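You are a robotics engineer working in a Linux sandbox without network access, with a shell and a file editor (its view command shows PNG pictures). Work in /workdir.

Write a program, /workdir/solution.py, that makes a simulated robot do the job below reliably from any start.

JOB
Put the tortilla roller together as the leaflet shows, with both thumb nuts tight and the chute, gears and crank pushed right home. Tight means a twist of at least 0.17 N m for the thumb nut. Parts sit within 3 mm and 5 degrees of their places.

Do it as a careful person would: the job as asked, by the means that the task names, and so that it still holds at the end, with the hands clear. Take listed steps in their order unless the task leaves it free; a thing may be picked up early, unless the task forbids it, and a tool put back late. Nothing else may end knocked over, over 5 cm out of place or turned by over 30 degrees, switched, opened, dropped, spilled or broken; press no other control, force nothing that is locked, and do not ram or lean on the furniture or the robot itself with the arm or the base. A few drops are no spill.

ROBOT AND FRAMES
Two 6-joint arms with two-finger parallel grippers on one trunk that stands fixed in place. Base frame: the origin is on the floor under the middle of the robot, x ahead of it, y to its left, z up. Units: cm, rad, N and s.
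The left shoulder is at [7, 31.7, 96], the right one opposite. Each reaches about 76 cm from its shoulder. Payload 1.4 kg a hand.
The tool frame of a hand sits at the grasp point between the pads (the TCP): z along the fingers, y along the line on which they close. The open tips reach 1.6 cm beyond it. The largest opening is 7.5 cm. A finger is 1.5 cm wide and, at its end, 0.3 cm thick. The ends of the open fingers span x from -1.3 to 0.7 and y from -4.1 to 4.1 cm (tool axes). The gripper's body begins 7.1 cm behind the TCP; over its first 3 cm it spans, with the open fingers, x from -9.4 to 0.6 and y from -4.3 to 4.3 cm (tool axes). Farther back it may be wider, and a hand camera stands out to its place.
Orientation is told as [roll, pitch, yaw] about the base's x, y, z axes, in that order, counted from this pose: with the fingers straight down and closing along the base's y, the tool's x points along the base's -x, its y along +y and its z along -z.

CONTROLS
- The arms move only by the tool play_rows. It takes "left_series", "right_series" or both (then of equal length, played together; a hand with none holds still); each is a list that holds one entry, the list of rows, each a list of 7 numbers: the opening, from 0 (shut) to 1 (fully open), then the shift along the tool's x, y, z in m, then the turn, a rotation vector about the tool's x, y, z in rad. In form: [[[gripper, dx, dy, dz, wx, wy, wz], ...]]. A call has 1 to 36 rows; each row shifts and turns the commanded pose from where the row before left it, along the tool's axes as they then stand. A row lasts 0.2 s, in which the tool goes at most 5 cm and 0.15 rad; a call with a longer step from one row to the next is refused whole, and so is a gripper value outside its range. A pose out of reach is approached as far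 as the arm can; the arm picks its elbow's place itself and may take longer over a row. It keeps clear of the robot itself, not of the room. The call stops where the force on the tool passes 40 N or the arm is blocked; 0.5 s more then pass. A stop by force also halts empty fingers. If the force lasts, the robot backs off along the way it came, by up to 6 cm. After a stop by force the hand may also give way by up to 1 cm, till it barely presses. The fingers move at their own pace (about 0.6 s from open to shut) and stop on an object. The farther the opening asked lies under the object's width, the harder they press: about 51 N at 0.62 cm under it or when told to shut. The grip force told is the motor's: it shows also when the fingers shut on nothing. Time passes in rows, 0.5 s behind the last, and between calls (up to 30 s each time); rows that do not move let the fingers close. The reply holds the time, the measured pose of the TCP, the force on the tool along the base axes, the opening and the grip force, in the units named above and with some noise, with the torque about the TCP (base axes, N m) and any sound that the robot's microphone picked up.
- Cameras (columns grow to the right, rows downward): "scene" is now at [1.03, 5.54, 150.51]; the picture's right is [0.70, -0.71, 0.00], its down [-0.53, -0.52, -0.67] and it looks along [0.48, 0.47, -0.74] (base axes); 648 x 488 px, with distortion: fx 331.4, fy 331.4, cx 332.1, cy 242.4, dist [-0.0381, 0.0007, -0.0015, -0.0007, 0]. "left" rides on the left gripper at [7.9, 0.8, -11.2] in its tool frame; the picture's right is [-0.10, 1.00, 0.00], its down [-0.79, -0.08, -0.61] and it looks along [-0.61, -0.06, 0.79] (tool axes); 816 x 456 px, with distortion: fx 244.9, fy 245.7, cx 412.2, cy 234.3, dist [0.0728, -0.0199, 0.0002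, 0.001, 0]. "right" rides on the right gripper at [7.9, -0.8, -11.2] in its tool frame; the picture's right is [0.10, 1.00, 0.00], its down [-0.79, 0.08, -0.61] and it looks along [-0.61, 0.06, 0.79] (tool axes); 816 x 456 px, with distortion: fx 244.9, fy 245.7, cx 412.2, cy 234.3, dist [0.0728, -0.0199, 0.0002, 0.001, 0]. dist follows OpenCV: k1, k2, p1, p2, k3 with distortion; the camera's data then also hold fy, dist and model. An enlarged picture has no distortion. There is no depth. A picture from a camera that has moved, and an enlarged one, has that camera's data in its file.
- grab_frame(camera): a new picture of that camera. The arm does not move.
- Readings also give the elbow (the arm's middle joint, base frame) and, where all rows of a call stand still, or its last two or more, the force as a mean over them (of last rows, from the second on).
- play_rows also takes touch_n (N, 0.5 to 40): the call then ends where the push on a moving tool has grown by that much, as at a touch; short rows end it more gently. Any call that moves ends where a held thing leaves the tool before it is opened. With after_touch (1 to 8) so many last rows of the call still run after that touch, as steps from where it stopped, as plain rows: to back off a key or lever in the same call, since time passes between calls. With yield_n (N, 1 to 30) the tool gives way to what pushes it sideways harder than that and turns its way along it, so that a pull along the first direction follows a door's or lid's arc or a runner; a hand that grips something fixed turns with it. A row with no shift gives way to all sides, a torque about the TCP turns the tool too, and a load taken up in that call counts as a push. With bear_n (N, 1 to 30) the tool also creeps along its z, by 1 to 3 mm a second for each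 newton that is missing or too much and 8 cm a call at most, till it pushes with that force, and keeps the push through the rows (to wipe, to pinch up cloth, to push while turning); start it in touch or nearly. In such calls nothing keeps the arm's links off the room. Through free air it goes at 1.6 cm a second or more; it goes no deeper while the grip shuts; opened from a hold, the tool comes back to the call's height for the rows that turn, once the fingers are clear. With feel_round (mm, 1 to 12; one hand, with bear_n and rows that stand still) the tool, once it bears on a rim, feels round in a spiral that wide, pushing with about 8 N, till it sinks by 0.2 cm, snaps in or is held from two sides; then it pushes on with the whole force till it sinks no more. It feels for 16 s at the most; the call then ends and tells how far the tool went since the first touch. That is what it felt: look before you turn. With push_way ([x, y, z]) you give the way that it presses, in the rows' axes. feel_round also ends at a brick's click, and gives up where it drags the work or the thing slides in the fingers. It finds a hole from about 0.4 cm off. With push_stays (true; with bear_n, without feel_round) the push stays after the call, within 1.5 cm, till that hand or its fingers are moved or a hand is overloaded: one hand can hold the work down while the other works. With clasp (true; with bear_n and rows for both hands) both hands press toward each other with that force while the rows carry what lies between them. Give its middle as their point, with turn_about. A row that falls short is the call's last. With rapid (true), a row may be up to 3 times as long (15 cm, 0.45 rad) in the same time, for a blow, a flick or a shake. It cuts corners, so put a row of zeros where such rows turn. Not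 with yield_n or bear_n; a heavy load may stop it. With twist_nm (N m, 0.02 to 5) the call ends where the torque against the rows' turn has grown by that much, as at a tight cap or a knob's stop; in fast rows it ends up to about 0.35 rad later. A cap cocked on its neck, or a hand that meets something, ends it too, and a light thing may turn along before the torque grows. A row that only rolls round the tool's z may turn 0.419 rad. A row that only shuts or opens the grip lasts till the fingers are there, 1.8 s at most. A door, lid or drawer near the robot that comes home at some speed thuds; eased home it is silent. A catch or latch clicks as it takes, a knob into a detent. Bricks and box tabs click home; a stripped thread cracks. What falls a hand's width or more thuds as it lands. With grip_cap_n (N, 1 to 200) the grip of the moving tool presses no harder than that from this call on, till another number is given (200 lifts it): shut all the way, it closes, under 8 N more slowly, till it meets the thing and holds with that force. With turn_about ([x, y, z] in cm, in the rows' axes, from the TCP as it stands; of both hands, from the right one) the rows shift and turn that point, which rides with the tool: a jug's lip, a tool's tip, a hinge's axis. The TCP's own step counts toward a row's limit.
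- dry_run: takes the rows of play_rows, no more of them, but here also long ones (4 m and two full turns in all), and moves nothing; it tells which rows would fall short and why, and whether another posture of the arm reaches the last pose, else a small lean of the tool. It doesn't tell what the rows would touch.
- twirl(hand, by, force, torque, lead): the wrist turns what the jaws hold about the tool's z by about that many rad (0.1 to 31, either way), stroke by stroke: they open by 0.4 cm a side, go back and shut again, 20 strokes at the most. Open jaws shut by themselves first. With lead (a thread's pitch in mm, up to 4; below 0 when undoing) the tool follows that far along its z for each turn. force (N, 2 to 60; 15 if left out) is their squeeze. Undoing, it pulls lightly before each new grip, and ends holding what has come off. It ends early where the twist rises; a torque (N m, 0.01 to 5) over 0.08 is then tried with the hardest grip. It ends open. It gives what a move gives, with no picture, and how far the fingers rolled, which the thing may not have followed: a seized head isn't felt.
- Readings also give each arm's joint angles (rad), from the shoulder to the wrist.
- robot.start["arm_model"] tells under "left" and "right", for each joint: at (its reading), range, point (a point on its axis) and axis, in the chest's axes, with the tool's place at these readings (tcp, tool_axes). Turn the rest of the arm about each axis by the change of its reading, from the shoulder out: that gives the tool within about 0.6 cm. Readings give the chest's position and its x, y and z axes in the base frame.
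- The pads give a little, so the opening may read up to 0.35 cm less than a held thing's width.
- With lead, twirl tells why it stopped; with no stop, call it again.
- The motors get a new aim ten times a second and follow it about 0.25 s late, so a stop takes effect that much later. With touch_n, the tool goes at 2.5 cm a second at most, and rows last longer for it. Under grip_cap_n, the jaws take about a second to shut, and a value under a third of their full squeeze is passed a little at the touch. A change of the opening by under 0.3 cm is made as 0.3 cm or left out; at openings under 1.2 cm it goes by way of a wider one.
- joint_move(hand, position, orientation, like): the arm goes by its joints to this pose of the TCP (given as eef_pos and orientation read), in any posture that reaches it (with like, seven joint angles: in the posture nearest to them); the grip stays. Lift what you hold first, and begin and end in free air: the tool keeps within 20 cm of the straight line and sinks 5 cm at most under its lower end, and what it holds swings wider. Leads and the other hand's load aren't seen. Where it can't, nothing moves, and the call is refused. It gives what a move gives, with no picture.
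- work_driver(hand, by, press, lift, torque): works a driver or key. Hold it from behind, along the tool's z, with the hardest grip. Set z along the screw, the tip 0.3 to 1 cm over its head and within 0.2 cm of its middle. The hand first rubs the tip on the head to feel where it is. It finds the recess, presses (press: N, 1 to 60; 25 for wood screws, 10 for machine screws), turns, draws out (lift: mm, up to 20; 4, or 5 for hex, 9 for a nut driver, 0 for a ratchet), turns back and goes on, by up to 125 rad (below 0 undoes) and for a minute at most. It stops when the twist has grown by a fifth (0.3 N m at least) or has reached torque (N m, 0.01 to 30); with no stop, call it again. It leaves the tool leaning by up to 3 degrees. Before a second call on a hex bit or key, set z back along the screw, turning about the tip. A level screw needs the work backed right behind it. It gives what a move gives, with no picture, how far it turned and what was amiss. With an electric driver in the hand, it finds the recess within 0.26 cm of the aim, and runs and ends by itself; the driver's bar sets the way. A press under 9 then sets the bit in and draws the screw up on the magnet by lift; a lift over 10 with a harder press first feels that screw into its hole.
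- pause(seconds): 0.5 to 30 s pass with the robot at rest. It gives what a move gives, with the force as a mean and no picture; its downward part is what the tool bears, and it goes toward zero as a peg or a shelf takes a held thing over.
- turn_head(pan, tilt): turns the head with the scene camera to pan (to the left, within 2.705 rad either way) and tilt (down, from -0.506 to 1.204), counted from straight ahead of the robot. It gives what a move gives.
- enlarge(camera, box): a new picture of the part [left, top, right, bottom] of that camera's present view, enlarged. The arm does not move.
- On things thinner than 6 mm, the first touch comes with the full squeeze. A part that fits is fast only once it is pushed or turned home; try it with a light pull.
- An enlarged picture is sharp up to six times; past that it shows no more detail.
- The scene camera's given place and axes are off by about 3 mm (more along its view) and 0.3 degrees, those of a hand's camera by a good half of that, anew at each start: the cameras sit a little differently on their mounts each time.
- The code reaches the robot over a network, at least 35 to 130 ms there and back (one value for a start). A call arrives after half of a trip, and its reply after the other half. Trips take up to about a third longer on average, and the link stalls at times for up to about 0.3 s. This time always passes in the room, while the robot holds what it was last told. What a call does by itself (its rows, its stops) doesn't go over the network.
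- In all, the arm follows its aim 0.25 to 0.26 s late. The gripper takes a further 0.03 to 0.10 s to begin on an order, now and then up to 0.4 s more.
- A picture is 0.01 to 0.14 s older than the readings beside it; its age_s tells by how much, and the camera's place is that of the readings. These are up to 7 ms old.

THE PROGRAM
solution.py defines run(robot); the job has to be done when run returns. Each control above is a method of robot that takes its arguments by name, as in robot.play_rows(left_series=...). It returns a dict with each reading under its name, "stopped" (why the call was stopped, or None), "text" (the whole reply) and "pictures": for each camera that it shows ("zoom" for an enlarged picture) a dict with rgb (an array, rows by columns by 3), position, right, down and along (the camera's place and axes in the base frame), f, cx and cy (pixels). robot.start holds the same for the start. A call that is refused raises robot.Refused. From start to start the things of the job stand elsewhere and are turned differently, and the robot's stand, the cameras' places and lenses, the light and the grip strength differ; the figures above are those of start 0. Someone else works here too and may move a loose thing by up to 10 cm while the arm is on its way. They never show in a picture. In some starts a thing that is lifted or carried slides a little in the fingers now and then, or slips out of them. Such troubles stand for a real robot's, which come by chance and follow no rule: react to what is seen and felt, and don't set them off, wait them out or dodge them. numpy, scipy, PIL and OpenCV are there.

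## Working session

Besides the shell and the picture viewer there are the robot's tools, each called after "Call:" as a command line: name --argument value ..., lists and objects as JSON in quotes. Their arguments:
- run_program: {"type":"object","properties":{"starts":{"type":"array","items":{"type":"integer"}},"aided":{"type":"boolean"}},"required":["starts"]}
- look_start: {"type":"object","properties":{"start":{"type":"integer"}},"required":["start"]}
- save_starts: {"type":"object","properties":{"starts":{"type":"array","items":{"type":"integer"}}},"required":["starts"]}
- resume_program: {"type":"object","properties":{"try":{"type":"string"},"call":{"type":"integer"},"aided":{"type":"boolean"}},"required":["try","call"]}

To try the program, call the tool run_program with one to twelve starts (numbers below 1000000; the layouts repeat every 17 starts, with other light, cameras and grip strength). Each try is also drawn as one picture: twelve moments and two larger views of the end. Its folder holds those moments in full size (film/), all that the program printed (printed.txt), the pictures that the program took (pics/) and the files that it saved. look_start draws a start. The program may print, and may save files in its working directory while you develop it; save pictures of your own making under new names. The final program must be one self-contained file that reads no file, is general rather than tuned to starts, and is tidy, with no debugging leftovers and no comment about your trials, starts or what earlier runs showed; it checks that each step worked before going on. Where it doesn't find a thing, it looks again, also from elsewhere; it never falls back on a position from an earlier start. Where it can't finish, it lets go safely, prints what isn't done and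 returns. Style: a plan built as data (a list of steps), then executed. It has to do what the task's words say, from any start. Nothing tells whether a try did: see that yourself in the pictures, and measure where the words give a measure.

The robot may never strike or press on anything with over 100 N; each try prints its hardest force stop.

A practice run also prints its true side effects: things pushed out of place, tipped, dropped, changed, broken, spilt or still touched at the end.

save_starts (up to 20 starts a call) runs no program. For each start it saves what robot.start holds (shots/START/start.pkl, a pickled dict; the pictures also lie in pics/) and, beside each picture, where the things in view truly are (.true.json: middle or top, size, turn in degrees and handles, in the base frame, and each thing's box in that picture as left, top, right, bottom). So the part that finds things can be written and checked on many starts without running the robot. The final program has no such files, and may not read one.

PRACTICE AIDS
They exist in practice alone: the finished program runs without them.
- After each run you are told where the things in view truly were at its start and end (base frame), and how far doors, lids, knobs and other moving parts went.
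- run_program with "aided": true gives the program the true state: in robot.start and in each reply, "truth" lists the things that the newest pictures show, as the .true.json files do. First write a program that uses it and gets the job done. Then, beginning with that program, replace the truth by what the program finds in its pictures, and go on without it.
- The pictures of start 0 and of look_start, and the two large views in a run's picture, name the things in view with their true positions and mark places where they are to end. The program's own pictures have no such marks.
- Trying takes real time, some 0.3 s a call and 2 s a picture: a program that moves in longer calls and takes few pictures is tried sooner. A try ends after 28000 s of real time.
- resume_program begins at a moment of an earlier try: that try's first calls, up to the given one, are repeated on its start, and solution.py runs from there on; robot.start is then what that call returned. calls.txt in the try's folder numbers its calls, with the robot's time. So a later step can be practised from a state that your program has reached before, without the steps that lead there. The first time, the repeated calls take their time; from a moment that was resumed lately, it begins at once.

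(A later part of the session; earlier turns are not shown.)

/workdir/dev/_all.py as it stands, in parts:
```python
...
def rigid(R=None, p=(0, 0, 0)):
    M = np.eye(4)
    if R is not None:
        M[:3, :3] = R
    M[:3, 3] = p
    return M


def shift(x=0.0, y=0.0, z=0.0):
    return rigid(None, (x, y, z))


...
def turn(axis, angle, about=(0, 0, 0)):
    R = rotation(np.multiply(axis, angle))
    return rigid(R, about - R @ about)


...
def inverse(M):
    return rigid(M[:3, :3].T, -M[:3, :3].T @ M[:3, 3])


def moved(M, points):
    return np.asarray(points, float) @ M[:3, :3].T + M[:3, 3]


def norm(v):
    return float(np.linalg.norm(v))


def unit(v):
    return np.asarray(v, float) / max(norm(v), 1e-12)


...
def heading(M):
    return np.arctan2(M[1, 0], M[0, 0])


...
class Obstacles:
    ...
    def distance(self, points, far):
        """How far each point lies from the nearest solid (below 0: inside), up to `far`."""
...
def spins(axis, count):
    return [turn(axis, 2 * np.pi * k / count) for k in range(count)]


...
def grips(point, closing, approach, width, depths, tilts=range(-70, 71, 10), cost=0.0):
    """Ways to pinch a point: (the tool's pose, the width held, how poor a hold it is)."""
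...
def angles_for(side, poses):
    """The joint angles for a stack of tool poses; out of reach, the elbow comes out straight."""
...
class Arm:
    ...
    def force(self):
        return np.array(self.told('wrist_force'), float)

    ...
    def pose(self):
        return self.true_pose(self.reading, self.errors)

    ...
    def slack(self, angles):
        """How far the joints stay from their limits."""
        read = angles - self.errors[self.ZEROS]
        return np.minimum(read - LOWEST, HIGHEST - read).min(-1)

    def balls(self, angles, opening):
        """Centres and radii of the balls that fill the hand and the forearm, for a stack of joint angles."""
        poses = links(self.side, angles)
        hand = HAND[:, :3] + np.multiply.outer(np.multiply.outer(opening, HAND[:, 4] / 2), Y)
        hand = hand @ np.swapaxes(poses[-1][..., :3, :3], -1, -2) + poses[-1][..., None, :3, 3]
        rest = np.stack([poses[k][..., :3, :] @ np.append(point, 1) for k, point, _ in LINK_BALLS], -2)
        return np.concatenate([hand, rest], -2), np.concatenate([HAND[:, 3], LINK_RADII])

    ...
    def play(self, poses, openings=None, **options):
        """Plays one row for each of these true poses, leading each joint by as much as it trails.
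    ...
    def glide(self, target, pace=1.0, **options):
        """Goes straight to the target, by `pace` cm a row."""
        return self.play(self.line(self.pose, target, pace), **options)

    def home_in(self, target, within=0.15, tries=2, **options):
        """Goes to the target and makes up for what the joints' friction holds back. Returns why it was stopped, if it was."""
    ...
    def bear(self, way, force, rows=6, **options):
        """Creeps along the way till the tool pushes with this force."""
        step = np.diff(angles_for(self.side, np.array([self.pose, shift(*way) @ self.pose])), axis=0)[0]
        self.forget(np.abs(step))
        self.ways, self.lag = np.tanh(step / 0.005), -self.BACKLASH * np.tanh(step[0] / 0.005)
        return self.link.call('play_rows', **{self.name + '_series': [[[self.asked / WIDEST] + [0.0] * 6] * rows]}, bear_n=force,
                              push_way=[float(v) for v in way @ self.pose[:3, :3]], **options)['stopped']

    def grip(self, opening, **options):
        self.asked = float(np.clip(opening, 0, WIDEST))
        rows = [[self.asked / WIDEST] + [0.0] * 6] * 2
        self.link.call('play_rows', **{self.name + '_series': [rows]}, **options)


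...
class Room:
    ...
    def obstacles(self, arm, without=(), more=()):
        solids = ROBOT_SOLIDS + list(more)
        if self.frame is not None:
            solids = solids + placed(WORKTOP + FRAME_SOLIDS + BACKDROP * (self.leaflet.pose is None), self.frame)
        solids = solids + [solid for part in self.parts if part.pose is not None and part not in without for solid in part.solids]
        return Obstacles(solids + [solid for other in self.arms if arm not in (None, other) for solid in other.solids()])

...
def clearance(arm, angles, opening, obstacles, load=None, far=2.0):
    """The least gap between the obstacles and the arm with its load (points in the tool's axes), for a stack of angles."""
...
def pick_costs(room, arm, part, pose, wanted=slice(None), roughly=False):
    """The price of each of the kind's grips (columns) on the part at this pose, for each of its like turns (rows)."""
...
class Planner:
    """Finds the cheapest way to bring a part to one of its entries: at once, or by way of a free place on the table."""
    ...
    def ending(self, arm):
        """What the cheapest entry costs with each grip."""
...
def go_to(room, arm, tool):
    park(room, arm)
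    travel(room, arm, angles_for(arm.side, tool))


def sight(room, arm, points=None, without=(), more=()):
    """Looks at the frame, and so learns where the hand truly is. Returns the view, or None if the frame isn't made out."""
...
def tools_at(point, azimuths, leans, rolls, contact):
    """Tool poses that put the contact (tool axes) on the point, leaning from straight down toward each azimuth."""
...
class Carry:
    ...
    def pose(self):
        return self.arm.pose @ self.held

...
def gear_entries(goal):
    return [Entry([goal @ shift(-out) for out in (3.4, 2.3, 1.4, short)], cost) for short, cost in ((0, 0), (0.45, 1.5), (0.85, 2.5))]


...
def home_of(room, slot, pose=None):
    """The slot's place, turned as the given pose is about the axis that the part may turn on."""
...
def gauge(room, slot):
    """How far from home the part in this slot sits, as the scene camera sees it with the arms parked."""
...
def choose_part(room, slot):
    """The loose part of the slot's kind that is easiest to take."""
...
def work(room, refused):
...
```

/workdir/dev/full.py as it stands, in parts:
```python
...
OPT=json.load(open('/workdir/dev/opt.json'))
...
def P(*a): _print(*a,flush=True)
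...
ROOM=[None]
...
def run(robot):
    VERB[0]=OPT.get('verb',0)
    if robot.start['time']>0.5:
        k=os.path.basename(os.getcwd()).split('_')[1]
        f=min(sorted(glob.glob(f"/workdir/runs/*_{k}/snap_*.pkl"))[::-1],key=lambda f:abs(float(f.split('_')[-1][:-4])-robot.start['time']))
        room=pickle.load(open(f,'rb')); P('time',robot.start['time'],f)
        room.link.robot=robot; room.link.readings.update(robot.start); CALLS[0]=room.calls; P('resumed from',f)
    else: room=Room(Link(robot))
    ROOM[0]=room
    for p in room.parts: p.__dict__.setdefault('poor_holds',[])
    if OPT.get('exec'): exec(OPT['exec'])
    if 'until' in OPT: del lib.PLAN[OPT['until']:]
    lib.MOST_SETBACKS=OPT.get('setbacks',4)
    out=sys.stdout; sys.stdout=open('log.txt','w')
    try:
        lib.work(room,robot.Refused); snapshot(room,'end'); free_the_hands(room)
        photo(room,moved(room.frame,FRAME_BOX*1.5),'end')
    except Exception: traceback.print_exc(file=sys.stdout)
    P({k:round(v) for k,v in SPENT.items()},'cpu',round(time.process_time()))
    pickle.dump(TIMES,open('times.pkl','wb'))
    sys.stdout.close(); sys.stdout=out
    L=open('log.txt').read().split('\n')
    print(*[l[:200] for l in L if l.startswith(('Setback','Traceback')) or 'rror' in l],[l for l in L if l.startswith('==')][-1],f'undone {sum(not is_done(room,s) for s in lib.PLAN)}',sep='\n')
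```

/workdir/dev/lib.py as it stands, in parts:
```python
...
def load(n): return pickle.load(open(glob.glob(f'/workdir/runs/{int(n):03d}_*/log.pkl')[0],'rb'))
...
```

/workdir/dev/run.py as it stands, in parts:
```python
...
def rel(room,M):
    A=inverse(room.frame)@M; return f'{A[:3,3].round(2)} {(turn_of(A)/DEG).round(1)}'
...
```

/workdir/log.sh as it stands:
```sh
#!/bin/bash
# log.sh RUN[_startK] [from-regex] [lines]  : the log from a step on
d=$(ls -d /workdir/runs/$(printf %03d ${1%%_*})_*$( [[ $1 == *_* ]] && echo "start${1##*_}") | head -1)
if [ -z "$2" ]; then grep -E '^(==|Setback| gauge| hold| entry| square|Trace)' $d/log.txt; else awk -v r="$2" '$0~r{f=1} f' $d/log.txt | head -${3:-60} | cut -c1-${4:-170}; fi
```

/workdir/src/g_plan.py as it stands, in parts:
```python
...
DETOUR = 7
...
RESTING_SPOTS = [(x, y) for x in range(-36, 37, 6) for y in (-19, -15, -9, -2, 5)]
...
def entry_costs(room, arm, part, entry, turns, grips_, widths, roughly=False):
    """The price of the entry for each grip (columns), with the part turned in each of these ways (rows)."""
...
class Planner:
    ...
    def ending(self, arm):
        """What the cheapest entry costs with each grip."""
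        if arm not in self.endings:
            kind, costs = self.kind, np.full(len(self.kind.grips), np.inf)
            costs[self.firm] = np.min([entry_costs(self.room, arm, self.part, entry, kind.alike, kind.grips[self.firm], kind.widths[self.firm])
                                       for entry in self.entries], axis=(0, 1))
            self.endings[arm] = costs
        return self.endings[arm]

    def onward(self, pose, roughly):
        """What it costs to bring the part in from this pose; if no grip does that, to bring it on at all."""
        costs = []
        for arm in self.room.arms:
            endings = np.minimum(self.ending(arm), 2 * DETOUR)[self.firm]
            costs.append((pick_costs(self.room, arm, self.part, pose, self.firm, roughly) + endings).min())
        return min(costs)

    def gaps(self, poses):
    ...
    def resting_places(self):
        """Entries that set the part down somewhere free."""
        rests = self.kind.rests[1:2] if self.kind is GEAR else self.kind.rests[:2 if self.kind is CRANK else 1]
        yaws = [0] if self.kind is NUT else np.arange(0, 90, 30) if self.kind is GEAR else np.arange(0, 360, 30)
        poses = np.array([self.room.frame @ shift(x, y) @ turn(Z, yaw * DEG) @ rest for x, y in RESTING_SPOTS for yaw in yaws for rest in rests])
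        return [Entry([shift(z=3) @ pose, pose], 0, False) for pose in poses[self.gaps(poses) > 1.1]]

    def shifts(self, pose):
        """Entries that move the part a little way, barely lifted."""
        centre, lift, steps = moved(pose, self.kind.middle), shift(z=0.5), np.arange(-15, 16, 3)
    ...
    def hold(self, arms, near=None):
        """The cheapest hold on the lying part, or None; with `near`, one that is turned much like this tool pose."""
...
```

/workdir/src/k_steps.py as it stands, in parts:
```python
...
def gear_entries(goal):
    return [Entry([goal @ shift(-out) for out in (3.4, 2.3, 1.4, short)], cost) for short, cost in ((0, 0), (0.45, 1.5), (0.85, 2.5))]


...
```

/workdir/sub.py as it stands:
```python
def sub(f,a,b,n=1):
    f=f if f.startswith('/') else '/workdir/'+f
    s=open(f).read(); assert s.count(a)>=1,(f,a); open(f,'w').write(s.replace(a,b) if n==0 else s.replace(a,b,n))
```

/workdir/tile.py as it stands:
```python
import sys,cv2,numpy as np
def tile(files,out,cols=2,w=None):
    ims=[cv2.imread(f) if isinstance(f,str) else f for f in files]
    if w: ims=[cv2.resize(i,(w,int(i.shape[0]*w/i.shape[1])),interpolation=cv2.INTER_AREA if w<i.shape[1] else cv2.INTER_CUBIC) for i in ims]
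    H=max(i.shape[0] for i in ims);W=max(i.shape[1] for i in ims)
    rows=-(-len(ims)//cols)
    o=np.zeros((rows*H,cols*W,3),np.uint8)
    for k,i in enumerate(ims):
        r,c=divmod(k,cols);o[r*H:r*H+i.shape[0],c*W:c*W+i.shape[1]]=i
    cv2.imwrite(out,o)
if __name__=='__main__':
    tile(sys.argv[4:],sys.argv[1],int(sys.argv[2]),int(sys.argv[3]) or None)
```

```bash
cd /workdir/dev && cat > t32.py <<'E'
from run import *
import full
room=pickle.load(open(sorted(glob.glob('/workdir/runs/035_start4/snap_*.pkl'))[1],'rb')); full.ROOM[0]=room
part=choose_part(room,FRONT_SQUARE); print(rel(room,part.pose))
goal=home_of(room,FRONT_SQUARE)@turn(X,-4.5*DEG)
pl=Planner(room,part,gear_entries(goal))
for a in room.arms:
    pc=pick_costs(room,a,part,part.pose); e=pl.ending(a)
    print(a.name,np.isfinite(pc).sum(),np.isfinite(e).sum(),np.isfinite(pc+e).sum(), 'rough',np.isfinite(pick_costs(room,a,part,part.pose,roughly=True)).sum())
    for i in np.argsort(pc,axis=None)[:5]:
        s,w=np.unravel_index(i,pc.shape); T=inverse(room.frame)@part.pose@GEAR.alike[s]@GEAR.grips[w]; print(pc[s,w].round(1),e[w].round(1),GEAR.widths[w],T[:3,3].round(1),T[:3,2].round(2),T[:3,1].round(2))
a=room.arms[0]
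tools=((part.pose@GEAR.alike)[:,None]@GEAR.grips)[:,GEAR.widths<2].reshape(-1,4,4)
ang=angles_for(1,tools); ok=a.slack(ang)>0.05
ob=room.obstacles(None,[part])
for T,q in zip(tools[ok],ang[ok]):
    TF=inverse(room.frame)@T
    if TF[0,2]<-0.2 and TF[2,2]<0:
        c,r=a.balls(q,2.8); d=ob.distance(c,9.)-r; k=d.argmin(); print(TF[:3,2].round(2),TF[:3,1].round(2),a.slack(q).round(2),d[k].round(2),k,moved(inverse(room.frame),c[k]).round(1),r[k])
E
python t32.py | head -60
```

```text
[-44.77 -10.17   2.39] [ 24.8 -25.2 -89.1]
left 16 327 0 rough 756
0.5 inf 1.6 [-43.2 -10.2   3.8] [-0.68  0.02 -0.73] [-0.03 -1.   -0.  ]
0.5 inf 1.6 [-43.2 -10.2   3.8] [-0.68  0.02 -0.73] [-0.03 -1.   -0.  ]
0.5 inf 1.6 [-43.  -10.2   3.6] [-0.77  0.02 -0.63] [-0.03 -1.   -0.  ]
0.5 inf 1.6 [-43.  -10.2   3.6] [-0.77  0.02 -0.63] [-0.03 -1.   -0.  ]
0.6 inf 1.6 [-43.1 -10.2   4.1] [-0.68  0.02 -0.73] [-0.03 -1.   -0.  ]
right 0 5 0 rough 0
inf inf 1.6 [-45.7 -10.1   4.3] [ 0.53 -0.01 -0.85] [-0.03 -1.   -0.  ]
inf inf 1.6 [-46.1 -10.1   4.1] [ 0.53 -0.01 -0.85] [0.03 1.   0.  ]
inf inf 1.6 [-46.  -10.1   4.5] [ 0.53 -0.01 -0.85] [-0.03 -1.   -0.  ]
inf inf 1.6 [-46.1 -10.1   4.4] [ 0.53 -0.01 -0.85] [0.03 1.   0.  ]
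inf inf 4.0 [-45.3 -10.    3.2] [ 0.53 -0.01 -0.85] [ 0.85 -0.03  0.53]
[-0.23  0.01 -0.97] [0.03 1.   0.  ] 0.11 -6.35 105 [-50.  -10.1  18.3] 2.8
[-0.23  0.01 -0.97] [-0.03 -1.   -0.  ] 0.8 -5.61 113 [-47.4  -5.5  22.3] 4.6
[-0.23  0.01 -0.97] [0.03 1.   0.  ] 0.12 -6.21 105 [-49.8 -10.1  18.6] 2.8
[-0.23  0.01 -0.97] [-0.03 -1.   -0.  ] 0.79 -5.65 113 [-47.4  -5.5  22.6] 4.6
[-0.35  0.01 -0.94] [0.03 1.   0.  ] 0.15 -4.23 105 [-47.8 -10.1  18.9] 2.8
[-0.35  0.01 -0.94] [-0.03 -1.   -0.  ] 0.92 -3.87 89 [-48.7 -13.3  15. ] 1.6
[-0.35  0.01 -0.94] [0.03 1.   0.  ] 0.16 -4.06 105 [-47.7 -10.1  19.1] 2.8
[-0.35  0.01 -0.94] [-0.03 -1.   -0.  ] 0.91 -3.86 89 [-48.7 -13.3  15.3] 1.6
[-0.47  0.02 -0.88] [0.03 1.   0.  ] 0.18 -2.05 105 [-45.6 -10.2  19.1] 2.8
[-0.47  0.02 -0.88] [-0.03 -1.   -0.  ] 0.98 -2.19 89 [-47.  -13.3  15.4] 1.6
[-0.47  0.02 -0.88] [0.03 1.   0.  ] 0.19 -1.85 105 [-45.5 -10.2  19.3] 2.8
[-0.47  0.02 -0.88] [-0.03 -1.   -0.  ] 0.98 -2.15 89 [-47.  -13.3  15.6] 1.6
[-0.58  0.02 -0.81] [0.03 1.   0.  ] 0.21 0.14 105 [-43.5 -10.3  19.1] 2.8
[-0.58  0.02 -0.81] [-0.03 -1.   -0.  ] 0.95 -0.48 89 [-45.3 -13.4  15.5] 1.6
[-0.58  0.02 -0.81] [0.03 1.   0.  ] 0.22 0.36 105 [-43.2 -10.3  19.3] 2.8
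[-0.58  0.02 -0.81] [-0.03 -1.   -0.  ] 0.95 -0.4 89 [-45.2 -13.4  15.8] 1.6
[-0.68  0.02 -0.73] [0.03 1.   0.  ] 0.23 1.47 2 [-44.8 -11.7   3.4] 0.144811320754717
[-0.68  0.02 -0.73] [-0.03 -1.   -0.  ] 0.86 1.24 89 [-43.6 -13.4  15.5] 1.6
[-0.68  0.02 -0.73] [0.03 1.   0.  ] 0.24 1.69 89 [-31.5  -7.4   4.7] 1.6
[-0.68  0.02 -0.73] [-0.03 -1.   -0.  ] 0.86 1.35 89 [-43.5 -13.5  15.7] 1.6
[-0.77  0.02 -0.63] [0.03 1.   0.  ] 0.24 -0.1 89 [-31.5  -7.4   2.8] 1.6
[-0.77  0.02 -0.63] [-0.03 -1.   -0.  ] 0.73 0.6 105 [-28.2 -10.7   4.8] 2.8
[-0.77  0.02 -0.63] [0.03 1.   0.  ] 0.25 -0.03 89 [-31.3  -7.4   2.9] 1.6
[-0.77  0.02 -0.63] [-0.03 -1.   -0.  ] 0.73 0.82 105 [-28.  -10.7   5. ] 2.8
[-1.    0.03 -0.03] [-0.03 -1.   -0.  ] 0.13 -3.27 109 [-29.8 -10.6  -3.3] 1.6
[-1.    0.03 -0.03] [-0.03 -1.   -0.  ] 0.13 -3.37 109 [-29.6 -10.6  -3.2] 1.6
[-0.99  0.03 -0.16] [-0.03 -1.   -0.  ] 0.22 -3.94 105 [-29.2 -10.6  -3.9] 2.8
[-0.99  0.03 -0.16] [-0.03 -1.   -0.  ] 0.21 -4.07 105 [-29.  -10.6  -3.7] 2.8
[-0.96  0.03 -0.29] [-0.03 -1.   -0.  ] 0.33 -4.27 105 [-28.5 -10.6  -1.8] 2.8
[-0.96  0.03 -0.29] [0.03 1.   0.  ] 0.09 -3.62 104 [-30.4 -10.6  -1.6] 2.3
[-0.96  0.03 -0.29] [-0.03 -1.   -0.  ] 0.33 -4.12 105 [-28.3 -10.6  -1.6] 2.8
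[-0.96  0.03 -0.29] [0.03 1.   0.  ] 0.11 -3.64 104 [-30.1 -10.6  -1.6] 2.3
[-0.91  0.03 -0.41] [-0.03 -1.   -0.  ] 0.46 -3.2 105 [-28.1 -10.6   0.4] 2.8
[-0.91  0.03 -0.41] [0.03 1.   0.  ] 0.19 -2.61 104 [-30.  -10.6   0.3] 2.3
[-0.91  0.03 -0.41] [-0.03 -1.   -0.  ] 0.46 -3.01 105 [-27.9 -10.7   0.6] 2.8
[-0.91  0.03 -0.41] [0.03 1.   0.  ] 0.21 -2.64 104 [-29.7 -10.6   0.3] 2.3
[-0.85  0.03 -0.53] [-0.03 -1.   -0.  ] 0.6 -1.57 105 [-28.  -10.7   2.6] 2.8
[-0.85  0.03 -0.53] [0.03 1.   0.  ] 0.23 -1.3 87 [-31.7 -11.6   1.1] 1.6
[-0.85  0.03 -0.53] [-0.03 -1.   -0.  ] 0.59 -1.38 105 [-27.8 -10.7   2.8] 2.8
[-0.85  0.03 -0.53] [0.03 1.   0.  ] 0.24 -1.24 87 [-31.4 -11.7   1.1] 1.6
[-0.77  0.02 -0.63] [-0.03 -1.   -0.  ] 0.73 0.6 105 [-28.2 -10.7   4.8] 2.8
[-0.77  0.02 -0.63] [0.03 1.   0.  ] 0.24 -0.1 89 [-31.5  -7.4   2.8] 1.6
[-0.77  0.02 -0.63] [-0.03 -1.   -0.  ] 0.73 0.82 105 [-28.  -10.7   5. ] 2.8
[-0.77  0.02 -0.63] [0.03 1.   0.  ] 0.25 -0.03 89 [-31.3  -7.4   2.9] 1.6
[-0.68  0.02 -0.73] [-0.03 -1.   -0.  ] 0.86 1.24 89 [-43.6 -13.4  15.5] 1.6
[-0.68  0.02 -0.73] [0.03 1.   0.  ] 0.23 1.47 2 [-44.8 -11.7   3.4] 0.144811320754717
[-0.68  0.02 -0.73] [-0.03 -1.   -0.  ] 0.86 1.35 89 [-43.5 -13.5  15.7] 1.6
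```

```bash
cd /workdir && python - <<'E'
from sub import sub
sub('src/g_plan.py','''        """What it costs to bring the part in from this pose; if no grip does that, to bring it on at all."""
        costs = []
        for arm in self.room.arms:
            endings = np.minimum(self.ending(arm), 2 * DETOUR)[self.firm]
            costs.append((pick_costs(self.room, arm, self.part, pose, self.firm, roughly) + endings).min())
        return min(costs)
''','''        """What it costs to bring the part in from this pose; if no grip does that, to bring it on and turn it."""
        goals = np.array([entry.poses[-1] for entry in self.entries] or [pose])[:, None] @ self.kind.alike
        further = 2 * DETOUR + 2 * np.linalg.norm((goals - pose)[..., :3, :3], axis=(2, 3)).min()
        return min((pick_costs(self.room, arm, self.part, pose, self.firm, roughly) + np.minimum(self.ending(arm), further)[self.firm]).min()
                   for arm in self.room.hands)
''')
sub('src/g_plan.py','''            kind, costs = self.kind, np.full(len(self.kind.grips), np.inf)
            costs[self.firm] = np.min([entry_costs(self.room, arm, self.part, entry, kind.alike, kind.grips[self.firm], kind.widths[self.firm])
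                                       for entry in self.entries], axis=(0, 1))
''','''            kind, firm, costs = self.kind, self.firm, np.full(len(self.kind.grips), np.inf)
            for entry in self.entries:
                prices = entry_costs(self.room, arm, self.part, entry, kind.alike, kind.grips[firm], kind.widths[firm])
                costs[firm] = np.minimum(costs[firm], prices.min(0))
''')
sub('src/g_plan.py','''        rests = self.kind.rests[1:2] if self.kind is GEAR else self.kind.rests[:2 if self.kind is CRANK else 1]
        yaws = [0] if self.kind is NUT else np.arange(0, 90, 30) if self.kind is GEAR else np.arange(0, 360, 30)
        poses = np.array([self.room.frame @ shift(x, y) @ turn(Z, yaw * DEG) @ rest for x, y in RESTING_SPOTS for yaw in yaws for rest in rests])
''','''        rests = self.kind.rests
        if self.kind is GEAR:
            stances = [M @ rests[1] for M in spins(Z, 12)[:3]] + [M @ rests[0] @ spin for M in spins(Z, 8)[:4] for spin in spins(X, 28)[:6:2]]
        else:
            stances = [M @ rest for M in spins(Z, 1 if self.kind is NUT else 12) for rest in rests[:2 if self.kind is CRANK else 1]]
        poses = np.array([self.room.frame @ shift(*spot) @ stance for spot in RESTING_SPOTS for stance in stances])
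''')
sub('src/k_steps.py',"((0, 0), (0.45, 1.5), (0.85, 2.5))","((0, 0), (0.45, 1.5), (0.85, 2.5), (1.1, 4))")
E
cd dev; cat t18.py; cat >> t32.py <<'E'
t=time.time(); h=pl.hold(room.hands); print(time.time()-t)
E
python t32.py | sed -n '1,7p;$p' ; python t32.py | tail -2
```

```text
from run import *
G=[(CHUTE,shift(0,-1.1,1.27),chute_entries),(PLAIN,shift(0,2.1,9.56),roller_entries),(FORMING,shift(0,-2.1,9.56),roller_entries),(BAR,shift(-7.7,0,10.3),bar_entries),(BAR,shift(7.7,0,10.3),bar_entries),
(NUT,shift(-7.7,0,12.3),nut_entries),(NUT,shift(7.7,0,12.3),nut_entries),(GEAR,shift(-9.4,2.1,9.56)@turn(X,.4),gear_entries),(GEAR,shift(-9.4,-2.1,9.56)@turn(X,1.1),gear_entries),(CRANK,shift(8.7,-2.1,9.56)@turn(X,1.1),crank_entries),(HOPPER,shift(0,0,9.3),hopper_entries)]
class C: pass
for k in map(int,sys.argv[1:]):
    room=surveyed(k); out=f'{k:2d}'; t0=time.process_time()
    for kind,goal,ent in G:
        goal=room.frame@goal; ps=[p for p in room.parts if p.kind is kind and not p.fitted]
        if not ps: out+=' ?'; continue
        p=min(ps,key=lambda p:min(min(pick_costs(room,a,p,p.pose).min() for a in room.arms),20)+.05*norm(p.centre-goal[:3,3]))
        pl=Planner(room,p,ent(room,goal)); out+=f' {kind.name[:2]}:'
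        for it in range(4):
            h=pl.hold(room.arms)
            if h is None: out+='NONE'; break
            c=C(); c.arm=h.arm; c.held=inverse(h.grip); c.width=h.width; c.firm=h.firm; c.lay=p.pose@h.same; e=pl.entry(c)
            if e is None: out+='NOENTRY'; break
            out+=f'{h.arm.name[0]}{h.cost:.0f}'+('' if e.final else '>' if h.firm else '~')
            if e.final: break
            p.pose=e.poses[-1]
        p.pose=goal; p.fitted=True
    print(out,f'{time.process_time()-t0:.0f}s',flush=True)
[-44.77 -10.17   2.39] [ 24.8 -25.2 -89.1]
left 16 424 0 rough 756
0.5 inf 1.6 [-43.2 -10.2   3.8] [-0.68  0.02 -0.73] [-0.03 -1.   -0.  ]
0.5 inf 1.6 [-43.2 -10.2   3.8] [-0.68  0.02 -0.73] [-0.03 -1.   -0.  ]
0.5 inf 1.6 [-43.  -10.2   3.6] [-0.77  0.02 -0.63] [-0.03 -1.   -0.  ]
0.5 inf 1.6 [-43.  -10.2   3.6] [-0.77  0.02 -0.63] [-0.03 -1.   -0.  ]
0.6 inf 1.6 [-43.1 -10.2   4.1] [-0.68  0.02 -0.73] [-0.03 -1.   -0.  ]
1.9698460102081299
 hold gear left cost=11.0 w=1.6 p=[-43.2 -10.2   3.8] z=[-0.68  0.02 -0.73] y=[-0.03 -1.   -0.  ]
1.9362502098083496
```

Call:
resume_program --try "033_start4" --call 535

```text
start 4: the program ran to its end; ended at 1091 s after 153 calls; force stops 0; side effects: none; picture: runs/036_start4/film.png
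truly, at the start (base frame, cm): tortilla chute middle [57.0, -10.9, 76.9], turned -78.0 degrees; plain roller middle [60.1, 36.4, 76.8], turned -77.0 degrees; forming roller middle [53.2, 34.3, 76.8], turned -77.0 degrees; bearing bar middle [35.6, 17.8, 75.0], turned -171.0 degrees; bearing bar middle [37.9, -11.1, 75.0], turned 47.0 degrees; roller gear middle [44.2, 52.5, 76.1], turned -1.0 degrees; roller gear middle [45.5, 34.9, 76.8], turned 70.0 degrees; roller crank middle [40.3, -20.3, 75.1], turned -81.0 degrees; dough hopper middle [62.4, -29.6, 77.9], turned 179.0 degrees; thumb nut middle [37.2, 6.4, 74.8], turned -78.0 degrees; thumb nut middle [38.1, 2.0, 74.8], turned -18.0 degrees; drying board middle [52.9, 34.5, 74.7], turned -77.0 degrees
truly, at the end (base frame, cm): tortilla chute middle [53.3, 7.9, 78.1], turned -90.0 degrees; plain roller middle [56.6, 8.2, 83.5], turned -90.0 degrees; forming roller middle [52.4, 7.7, 83.5], turned -90.0 degrees; bearing bar middle [54.5, 15.8, 85.2], turned -92.0 degrees; bearing bar middle [54.5, 0.2, 85.2], turned 89.0 degrees; roller gear middle [52.4, 17.5, 83.4], turned -91.0 degrees; roller gear middle [56.5, 17.4, 83.4], turned -91.0 degrees; roller crank middle [53.1, -3.9, 86.7], turned -90.0 degrees; dough hopper middle [54.6, 8.0, 87.1], turned -90.0 degrees; thumb nut middle [54.5, 15.8, 87.0], turned -140.0 degrees; thumb nut middle [54.5, 0.2, 87.0], turned -71.0 degrees; drying board middle [52.9, 34.5, 74.7], turned -77.0 degrees
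time 858.5 /workdir/runs/035_start4/snap_858.5.pkl
resumed from /workdir/runs/035_start4/snap_858.5.pkl
== end (call 686, t=1091, real 325)
undone 0
```

```bash
cd /workdir && ./log.sh 36 '==' 400 150 | grep -v 'fit#\|NOTE\|  call' 
```

```text
== put a gear on the forming roller (call 535, t=858, real 1)
 square -4.4
 hold gear left cost=11.0 w=1.6 p=[-43.1 -10.3   3.8] z=[-0.69  0.02 -0.73] y=[-0.03 -1.    0.  ]
 hold gear left cost=11.2 w=1.6 p=[-43.3 -10.5   3.9] z=[-0.69  0.   -0.72] y=[-0.02 -1.    0.01]
  grip 1.58
 entry final=False cost=0.0 p=[ 12.  -10.4   3.5] z=[ 0.01  0.64 -0.77] y=[-1.    0.01 -0.  ]
  let go [12.05 -8.82  2.16] [-38.2  -0.2  -0.1]
 square -4.5
 hold gear left cost=7.6 w=4.0 p=[12.6 -8.1  3.4] z=[ 0.01  0.31 -0.95] y=[0.01 0.95 0.31]
 hold gear left cost=7.7 w=4.0 p=[12.5 -8.4  3.2] z=[ 0.01  0.31 -0.95] y=[0.   0.95 0.31]
  grip 4.0
 entry final=False cost=0.0 p=[ 18.3 -15.7   2.7] z=[-0.01  0.7  -0.71] y=[0.   0.71 0.7 ]
  let go [ 18.06 -14.76   2.4 ] [-37.7   0.2  -0. ]
 square -4.5
 hold gear left cost=2.2 w=4.0 p=[ 16.9 -13.9   2.9] z=[ 0.77 -0.   -0.64] y=[-0.01  1.   -0.01]
 hold gear left cost=2.4 w=4.0 p=[ 16.9 -13.9   3. ] z=[ 0.77 -0.   -0.64] y=[-0.01  1.   -0.01]
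  grip 3.94
 entry final=True cost=0.0 p=[-10.8  -2.8   9.9] z=[ 0.81  0.51 -0.27] y=[-0.03  0.51  0.86]
  at [-12.74  -2.01   9.07] [  -0.3  120.6 -132.5] True
  at [-12.91  -2.12   9.45] [   0.1  121.7 -132.4] True
  at [-11.81  -2.04   9.47] [   0.   122.3 -131.6] True
  at [-11.19  -2.05   9.46] [   4.8  121.2 -130.7] True
  at [-11.86  -2.16   9.59] [  -4.   121.9 -131.3] True
  at [-10.88  -2.04   9.43] [  -2.   121.9 -131.2] True
  led [-9.74 -1.96  9.39] [  -0.8  121.3 -132.3] f=[-1.8  1.9  1.5]
  at [-9.75 -1.99  9.42] [  -0.7  121.3 -132.2] True
  led [-9.56 -2.08  9.37] [  -1.5  125.7 -128.2] f=[-0.2  1.5  2.3]
  at [-9.65 -2.01  9.43] [  -1.8  125.8 -128. ] True
  let go [-9.65 -2.01  9.43] [  -1.8  125.8 -128. ]
 gauge front square 0.33
== push the front gear home (call 611, t=978, real 172)
 gauge front square 0.12
== put the crank on the forming roller (call 621, t=996, real 192)
 square -4.6
 hold crank right cost=5.5 w=1.0 p=[ 25.8 -14.7   1.9] z=[ 0.  0. -1.] y=[-0.99 -0.15 -0.  ]
 hold crank right cost=5.6 w=1.0 p=[ 26.  -14.7   2. ] z=[ 0.01  0.02 -1.  ] y=[-0.99 -0.16 -0.01]
  grip 0.95
 entry final=True cost=3.0 p=[10.4 -2.5 12.7] z=[ 0.01  1.   -0.07] y=[-1.    0.01  0.  ]
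  at [12.57 -2.27  9.26] [174.4   0.9   0.8] True
  at [12.44 -2.15  9.55] [175.5   0.1  -0. ] True
  at [11.39 -2.14  9.58] [175.4   0.3   0.3] True
  at [10.55 -2.06  9.49] [175.5  -1.    0.1] True
  led [ 9.48 -2.08  9.48] [175.4   0.6  -0.3] f=[-0.3 -0.2  1. ]
  at [ 9.54 -2.06  9.44] [175.3   0.6  -0.1] True
  let go [ 9.54 -2.06  9.44] [175.3   0.6  -0.1]
 gauge right square 0.84
== push the crank home (call 647, t=1031, real 245)
 gauge right square -0.11
== set the hopper on the rods (call 656, t=1054, real 270)
 hold hopper right cost=0.8 w=0.3 p=[32.8  7.5  7.1] z=[ 0.35  0.64 -0.69] y=[-0.9   0.02 -0.44]
 hold hopper right cost=1.0 w=0.3 p=[32.8  7.4  7.3] z=[ 0.36  0.64 -0.68] y=[-0.89  0.02 -0.45]
  grip 0.23
 entry final=True cost=0.0 p=[ 0.6 -4.8 16.2] z=[-0.64  0.33 -0.69] y=[ 0.   -0.9  -0.43]
  at [ 0.23 -0.56 13.03] [ -2.3   1.1 179.7] True
  at [ 0.17  0.29 13.55] [ -0.4  -1.  179.6] True
  at [ 0.14  0.02 13.64] [ -0.2  -0.  179.7] True
  at [ 0.04 -0.06 11.67] [ -0.    0.4 179.9] True
  at [ 0.01  0.02 10.72] [   0.1   -0.  -180. ] True
  led [0.02 0.02 9.2 ] [   0.1   -0.2 -179.9] f=[-1.5 -0.5  0.4]
  at [-0.03  0.03  9.22] [   0.1    0.1 -179.9] True
  let go [-0.03  0.03  9.22] [   0.1    0.1 -179.9]
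 gauge rods 0.09
== end (call 686, t=1091, real 325)
{'play_rows': 231, 'n_play_rows': 87, 'enlarge': 69, 'n_enlarge': 65, 'grab_frame': 1, 'n_grab_frame': 1} cpu 26
```

View /workdir/runs/036_start4/film.png

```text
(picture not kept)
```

```bash
cd /workdir && grep NOTE runs/036_start4/log.txt | cut -c1-200 | head; ./log.sh 36 'entry final=True cost=0.0 p=.-10.8' 400 200 | grep -v 'fit#' | sed -n '1,75p' | grep -v '  at ' | tail -52
```

```text
   call606 left {'touch_n': 9} p=[51.49, 18.7, 83.8] f=[-0.2, 1.5, 2.3] tq=[0.0, 0.09, 0.06] o=3.94 g=53.3  
  led [-9.56 -2.08  9.37] [  -1.5  125.7 -128.2] f=[-0.2  1.5  2.3]
  let go [-9.65 -2.01  9.43] [  -1.8  125.8 -128. ]
   call608 left {} p=[51.37, 18.48, 83.82] f=[-0.1, 1.0, -1.4] tq=[-0.05, 0.02, 0.03] o=4.75 g=0.1  
   call609 left {} p=[50.05, 21.07, 84.68] f=[1.1, -0.7, -1.1] tq=[0.04, -0.05, 0.04] o=4.75 g=0.0  
   call610 left {} p=[24.83, 43.22, 102.95] f=[2.6, 0.5, 1.9] tq=[-0.02, -0.02, -0.01] o=4.75 g=0.1  
 gauge front square 0.33
== push the front gear home (call 611, t=978, real 172)
   call612 left {} p=[24.8, 43.21, 102.94] f=[0.6, 0.6, 1.0] tq=[0.02, -0.03, -0.04] o=1.46 g=0.1  
   call613 left {} p=[52.31, 22.22, 84.27] f=[-4.4, -0.8, 1.2] tq=[0.05, 0.03, -0.02] o=1.46 g=0.1  
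   call615 left {} p=[52.24, 20.95, 84.2] f=[-1.1, 0.4, -1.7] tq=[-0.07, -0.02, -0.01] o=1.46 g=0.0  
   call616 left {} p=[52.23, 20.83, 84.5] f=[2.8, 0.8, -1.6] tq=[-0.02, 0.01, -0.04] o=1.46 g=0.0  
   call617 left {'bear_n': 11} p=[52.83, 19.39, 83.4] f=[2.0, 10.9, -1.3] tq=[0.02, 0.02, -0.1] o=1.46 g=0.2  
   call618 left {'bear_n': 1} p=[52.79, 19.62, 83.61] f=[-1.5, 4.6, -0.3] tq=[0.15, -0.02, 0.0] o=1.46 g=0.0  
   call619 left {} p=[52.42, 20.98, 84.39] f=[-2.4, -0.8, 1.0] tq=[0.05, -0.02, 0.02] o=1.46 g=0.1  
   call620 left {} p=[24.83, 42.95, 102.53] f=[-0.4, 0.4, -0.7] tq=[-0.02, 0.04, 0.02] o=1.46 g=0.0  
 gauge front square 0.12
== put the crank on the forming roller (call 621, t=996, real 192)
   call622 right {} p=[48.07, -5.93, 90.9] f=[2.0, 1.4, 0.5] tq=[-0.05, 0.04, -0.02] o=7.49 g=0.0  
 square -4.6
 hold crank right cost=5.5 w=1.0 p=[ 25.8 -14.7   1.9] z=[ 0.  0. -1.] y=[-0.99 -0.15 -0.  ]
   call625 right {} p=[39.81, -17.52, 79.72] f=[0.7, 0.4, -0.2] tq=[0.01, 0.02, 0.04] o=3.98 g=0.0  
 hold crank right cost=5.6 w=1.0 p=[ 26.  -14.7   2. ] z=[ 0.01  0.02 -1.  ] y=[-0.99 -0.16 -0.01]
   call627 right {} p=[39.72, -17.83, 77.75] f=[-0.4, 0.5, 1.2] tq=[0.04, 0.01, -0.01] o=2.18 g=0.1  
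   call629 right {} p=[39.86, -17.38, 75.79] f=[0.2, -1.1, 1.4] tq=[-0.01, 0.02, 0.02] o=2.18 g=0.1  
   call630 right {} p=[39.77, -17.45, 75.75] f=[0.8, -0.1, 0.8] tq=[0.03, 0.02, -0.02] o=2.18 g=0.0  
   call631 right {} p=[39.81, -17.54, 75.72] f=[0.3, 0.4, 0.2] tq=[0.02, -0.02, 0.0] o=0.95 g=53.3  
  grip 0.95
   call632 right {} p=[39.71, -17.61, 77.25] f=[-0.1, 0.0, -1.6] tq=[0.01, -0.02, -0.02] o=0.95 g=52.8  
 entry final=True cost=3.0 p=[10.4 -2.5 12.7] z=[ 0.01  1.   -0.07] y=[-1.    0.01  0.  ]
   call634 right {} p=[51.59, -4.81, 86.88] f=[1.5, 0.7, -2.1] tq=[-0.03, 0.05, -0.02] o=0.95 g=52.9  
   call636 right {} p=[51.59, -4.71, 87.09] f=[-0.7, -2.1, 0.7] tq=[-0.02, 0.06, -0.01] o=0.95 g=52.6  
   call638 right {} p=[51.59, -3.65, 87.16] f=[-0.8, -1.3, 1.4] tq=[0.02, -0.01, 0.04] o=0.95 g=53.0  
   call640 right {} p=[51.59, -2.76, 87.02] f=[-0.6, -1.1, 1.0] tq=[-0.05, 0.05, -0.01] o=0.95 g=53.1  
   call642 right {'touch_n': 9} p=[51.62, -1.78, 87.02] f=[-0.3, -0.2, 1.0] tq=[0.01, -0.01, -0.01] o=0.95 g=52.8  
  led [ 9.48 -2.08  9.48] [175.4   0.6  -0.3] f=[-0.3 -0.2  1. ]
  let go [ 9.54 -2.06  9.44] [175.3   0.6  -0.1]
   call644 right {} p=[51.66, -1.94, 86.99] f=[-1.0, -1.0, 0.9] tq=[-0.02, 0.03, 0.04] o=1.66 g=0.1  
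   call645 right {} p=[48.67, -1.58, 87.45] f=[1.7, 1.4, -0.5] tq=[-0.03, 0.01, 0.04] o=1.66 g=0.2  
   call646 right {} p=[21.71, -30.42, 102.22] f=[-1.6, 1.1, -2.1] tq=[0.06, -0.05, -0.06] o=1.66 g=0.0  
 gauge right square 0.84
== push the crank home (call 647, t=1031, real 245)
   call648 left {} p=[24.82, 42.96, 102.57] f=[0.4, -0.3, -0.9] tq=[-0.01, -0.02, 0.04] o=1.46 g=0.0  
   call649 left {} p=[51.12, -6.51, 83.45] f=[-3.4, 4.2, 2.2] tq=[0.0, 0.05, -0.01] o=1.46 g=0.0  
   call651 left {} p=[51.25, -5.47, 83.81] f=[1.1, -2.7, -1.8] tq=[0.01, -0.02, -0.04] o=1.46 g=0.0  
   call652 left {'bear_n': 11} p=[51.44, -3.38, 83.64] f=[-0.7, -10.2, 0.3] tq=[0.09, -0.04, -0.08] o=1.46 g=0.8  
   call653 left {'bear_n': 1} p=[51.4, -3.45, 83.63] f=[-2.8, -5.0, 0.9] tq=[0.05, 0.01, -0.14] o=1.46 g=0.0  
   call654 left {} p=[51.27, -3.95, 83.55] f=[-1.7, 2.2, 2.0] tq=[-0.02, 0.03, -0.08] o=1.46 g=0.0  
   call655 left {} p=[24.23, 42.66, 103.21] f=[1.3, 1.3, 1.8] tq=[-0.08, 0.03, -0.02] o=1.46 g=0.1  
 gauge right square -0.11
== set the hopper on the rods (call 656, t=1054, real 270)
 hold hopper right cost=0.8 w=0.3 p=[32.8  7.5  7.1] z=[ 0.35  0.64 -0.69] y=[-0.9   0.02 -0.44]
```

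View /workdir/runs/036_start4/end.png

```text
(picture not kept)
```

```bash
cd /workdir && python - <<'E'
from sub import sub
sub('dev/full.py',"        lib.work(room,robot.Refused); snapshot","        exec(open('/workdir/dev/'+OPT['test']).read(),dict(globals(),room=room)) if OPT.get('test') else lib.work(room,robot.Refused)\n        snapshot")
E
cat > dev/x_pull.py <<'E'
F=room.frame; FX=F[:3,0]
def tool(p,z,y):
    z=unit(z); y=unit(np.array(y)-z*(z@y)); return F@rigid(np.array([np.cross(y,z),y,z]).T,p)
def pull(a,way,n=8,step=0.12):
    p0=a.pose
    for k in range(1,n+1):
        a.play([shift(*way*step*k)@p0]*3); P('   pull',k,'moved',round((a.pose-p0)[:3,3]@way,2),'force',round(a.force@way,1))
        if abs(a.force@way)>9: break
    a.play([p0]*2)
def test(a,slot,T,width,way):
    a.asked=width+1; a.grip(a.asked); go_to(room,a,T@shift(z=-3)); sight(room,a); a.glide(T,0.5); a.home_in(T,0.1); a.grip(0)
    pull(a,-way)
    P('hard push'); a.bear(way,26,14); P(a.link.readings['text'][-300:]); a.bear(way,1,6)
    pull(a,-way)
    a.bear(way,26,14); a.bear(way,1,6)
    a.grip(width+1); a.glide(a.pose@shift(z=-3)); gauge(room,slot)
L,Rr=room.arms
test(L,FRONT_SQUARE,tool((-10.55,-2.8,9.9),(0.81,0.51,-0.27),(-0.03,0.51,0.86)),4.0,FX)
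tools=tools_at(moved(F,(10.1,-2.1,9.5)),heading(F)+np.arange(90,200,10)*DEG,np.arange(40,91,10)*DEG,np.arange(-90,91,15)*DEG,np.array([0,0,1.1]))
tools=tools[np.abs(tools[:,:3,1]@FX)<0.15]
ang=angles_for(-1,tools); ok=(Rr.slack(ang)>0.1)&(clearance(Rr,ang,3.2,room.obstacles(None))>0.1); tools=tools[ok]
T=tools[np.argmax(tools[:,:3,2]@-FX)]; P(rel(room,T),(inverse(F)@T)[:3,2])
test(Rr,RIGHT_SQUARE,T,2.2,-FX)
E
echo '{"setbacks":1,"verb":1,"test":"x_pull.py"}' > dev/opt.json; cd dev; python - <<'E'
from run import *
import full
room=pickle.load(open(sorted(glob.glob('/workdir/runs/036_start4/snap_10*.pkl'))[-1],'rb'));F=room.frame; FX=F[:3,0];Rr=room.arms[1]
tools=tools_at(moved(F,(10.1,-2.1,9.5)),heading(F)+np.arange(90,200,10)*DEG,np.arange(40,91,10)*DEG,np.arange(-90,91,15)*DEG,np.array([0,0,1.1]))
tools=tools[np.abs(tools[:,:3,1]@FX)<0.15]
ang=angles_for(-1,tools); ok=(Rr.slack(ang)>0.1)&(clearance(Rr,ang,3.2,room.obstacles(None))>0.1); tools=tools[ok]
T=tools[np.argmax(tools[:,:3,2]@-FX)]; print(len(tools),(inverse(F)@T))
E
```

```text
3 [[ 0.168 -0.045 -0.985 11.183]
 [-0.259 -0.966  0.    -2.1  ]
 [-0.951  0.255 -0.174  9.691]
 [ 0.     0.     0.     1.   ]]
```

Call:
resume_program --try "036_start4" --call 686

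```text
start 4: the program crashed; ended at 1134 s after 26 calls; force stops 2, the hardest at 48 N; side effects: none; picture: runs/037_start4/film.png
truly, at the start (base frame, cm): tortilla chute middle [57.0, -10.9, 76.9], turned -78.0 degrees; plain roller middle [60.1, 36.4, 76.8], turned -77.0 degrees; forming roller middle [53.2, 34.3, 76.8], turned -77.0 degrees; bearing bar middle [35.6, 17.8, 75.0], turned -171.0 degrees; bearing bar middle [37.9, -11.1, 75.0], turned 47.0 degrees; roller gear middle [44.2, 52.5, 76.1], turned -1.0 degrees; roller gear middle [45.5, 34.9, 76.8], turned 70.0 degrees; roller crank middle [40.3, -20.3, 75.1], turned -81.0 degrees; dough hopper middle [62.4, -29.6, 77.9], turned 179.0 degrees; thumb nut middle [37.2, 6.4, 74.8], turned -78.0 degrees; thumb nut middle [38.1, 2.0, 74.8], turned -18.0 degrees; drying board middle [52.9, 34.5, 74.7], turned -77.0 degrees
truly, at the end (base frame, cm): tortilla chute middle [53.3, 7.9, 78.1], turned -90.0 degrees; plain roller middle [56.6, 8.2, 83.5], turned -90.0 degrees; forming roller middle [52.4, 7.8, 83.5], turned -90.0 degrees; bearing bar middle [54.5, 15.8, 85.2], turned -92.0 degrees; bearing bar middle [54.5, 0.2, 85.2], turned 89.0 degrees; roller gear middle [61.8, -24.7, 76.0], turned 172.0 degrees; roller gear middle [56.5, 17.4, 83.4], turned -90.0 degrees; roller crank middle [55.6, -4.0, 84.4], turned -90.0 degrees; dough hopper middle [54.5, 7.8, 87.1], turned -89.0 degrees; thumb nut middle [54.5, 15.8, 87.0], turned -140.0 degrees; thumb nut middle [54.5, 0.2, 87.0], turned -71.0 degrees; drying board middle [52.9, 34.5, 74.7], turned -77.0 degrees
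time 1090.5 /workdir/runs/036_start4/snap_1090.6.pkl
resumed from /workdir/runs/036_start4/snap_1090.6.pkl
Traceback (most recent call last):
  File "/workdir/dev/full.py", line 73, in run
    print(*[l[:200] for l in L if l.startswith(('Setback','Traceback')) or 'rror' in l],[l for l in L if l.startswith('==')][-1],f'undone {sum(not is_done(room,s) for s in lib.PLAN)}',sep='\n')
                                                                                        ~~~~~~~~~~~~~~~~~~~~~~~~~~~~~~~~~~~~^^^^
IndexError: list index out of range
```

```bash
cd /workdir && grep -v 'fit#' runs/037_start4/log.txt | grep -v 'call.*{} ' | cut -c1-200
```

```text
  grip 1.12
   pull 1 moved 0.07 force -0.7
   pull 2 moved 0.17 force -3.6
   pull 3 moved 0.28 force -4.9
   pull 4 moved 0.42 force -8.3
   pull 5 moved 0.52 force -12.5
hard push
   call698 left {'bear_n': 26} p=[51.54, 18.08, 83.83] f=[-1.6, 5.4, 0.0] tq=[0.35, 0.03, -0.21] o=1.13 g=52.4 stopped in row 7 (left hand): the force on the tool passed its limit a 
 axes: [[1.0, 0.0, 0.0002], [0.0, 1.0, -0.0001], [-0.0002, 0.0001, 1.0]]
head pan, tilt: [0.145, 0.956]
stops so far: 1, the hardest at 42 N
stopped in row 7 (left hand): the force on the tool passed its limit at 42 N (the readings are from after the stop); the commanded pose is now the measured one
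   call699 left {'bear_n': 1} p=[51.52, 18.22, 83.84] f=[1.2, 0.9, -0.1] tq=[0.45, 0.0, -0.31] o=1.12 g=52.7  
   pull 1 moved 0.14 force -1.3
   pull 2 moved 0.25 force -2.6
   pull 3 moved 0.32 force -3.7
   pull 4 moved 0.36 force -5.3
   pull 5 moved 0.48 force -7.0
   pull 6 moved 0.62 force -12.6
   call707 left {'bear_n': 26} p=[51.58, 18.06, 83.83] f=[-0.5, 4.1, 0.7] tq=[0.34, 0.12, -0.22] o=1.13 g=53.3 stopped in row 6 (left hand): the force on the tool passed its limit a 
   call708 left {'bear_n': 1} p=[51.52, 18.17, 83.84] f=[2.0, 1.7, -0.5] tq=[0.43, 0.08, -0.28] o=1.12 g=53.2  
Traceback (most recent call last):
  File "/workdir/dev/full.py", line 65, in run
    exec(open('/workdir/dev/'+OPT['test']).read(),dict(globals(),room=room)) if OPT.get('test') else lib.work(room,robot.Refused)
    ~~~~^^^^^^^^^^^^^^^^^^^^^^^^^^^^^^^^^^^^^^^^^^^^^^^^^^^^^^^^^^^^^^^^^^^^
  File "<string>", line 18, in <module>
  File "<string>", line 16, in test
  File "/workdir/dev/_all.py", line 1971, in gauge
    raise Trouble(f'the {part.kind.name} is not in its place')
lib.Trouble: the gear is not in its place
{'play_rows': 44, 'n_play_rows': 24, 'enlarge': 2, 'n_enlarge': 2} cpu 1
```

```bash
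cd /workdir && head -12 runs/037_start4/log.txt | cut -c1-200; ls runs/037_start4/film runs/037_start4/fits; python tile.py pics/v.png 3 600 runs/037_start4/fits/001.jpg runs/037_start4/film/0[89]* runs/037_start4/film/1* runs/037_start4/fits/002.jpg
```

```text
   call687 left {} p=[23.52, 40.6, 103.59] f=[0.6, 0.4, -0.2] tq=[0.02, -0.02, -0.02] o=5.04 g=0.1  
   call688 left {} p=[49.99, 21.18, 84.73] f=[1.4, -0.2, -1.2] tq=[0.01, 0.03, 0.08] o=5.04 g=0.0  
   fit#1 frame m=0.82 w=0.76 n=473 d=[-0.17 -0.09 -0.06] [-0.2  0.4 -0.5] 0.1s
   call690 left {} p=[51.47, 18.48, 83.95] f=[-1.4, 0.5, 1.2] tq=[0.03, -0.01, -0.01] o=5.04 g=0.1  
   call691 left {} p=[51.43, 18.51, 83.9] f=[-0.7, 1.5, -0.9] tq=[0.38, -0.01, -0.18] o=1.12 g=52.7  
  grip 1.12
   call692 left {} p=[51.47, 18.77, 83.89] f=[-0.9, -0.7, -0.3] tq=[0.34, 0.0, -0.04] o=1.12 g=52.7  
   pull 1 moved 0.07 force -0.7
   call693 left {} p=[51.49, 18.86, 83.92] f=[2.6, -3.6, -0.7] tq=[0.43, -0.05, -0.12] o=1.12 g=52.9  
   pull 2 moved 0.17 force -3.6
   call694 left {} p=[51.48, 18.91, 83.91] f=[5.1, -4.9, 0.3] tq=[0.46, 0.06, -0.14] o=1.12 g=52.8  
   pull 3 moved 0.28 force -4.9
runs/037_start4/film:
00_858s.png
01_907s.png
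02_907s.png
03_955s.png
04_955s.png
05_1006s.png
06_1006s.png
07_1059s.png
08_1059s.png
09_1115s.png
10_1115s.png
11_1134s.png

runs/037_start4/fits:
001.jpg
002.jpg
003.jpg
004.jpg
005.jpg
006.jpg
007.jpg
008.jpg
009.jpg
010.jpg
011.jpg
```

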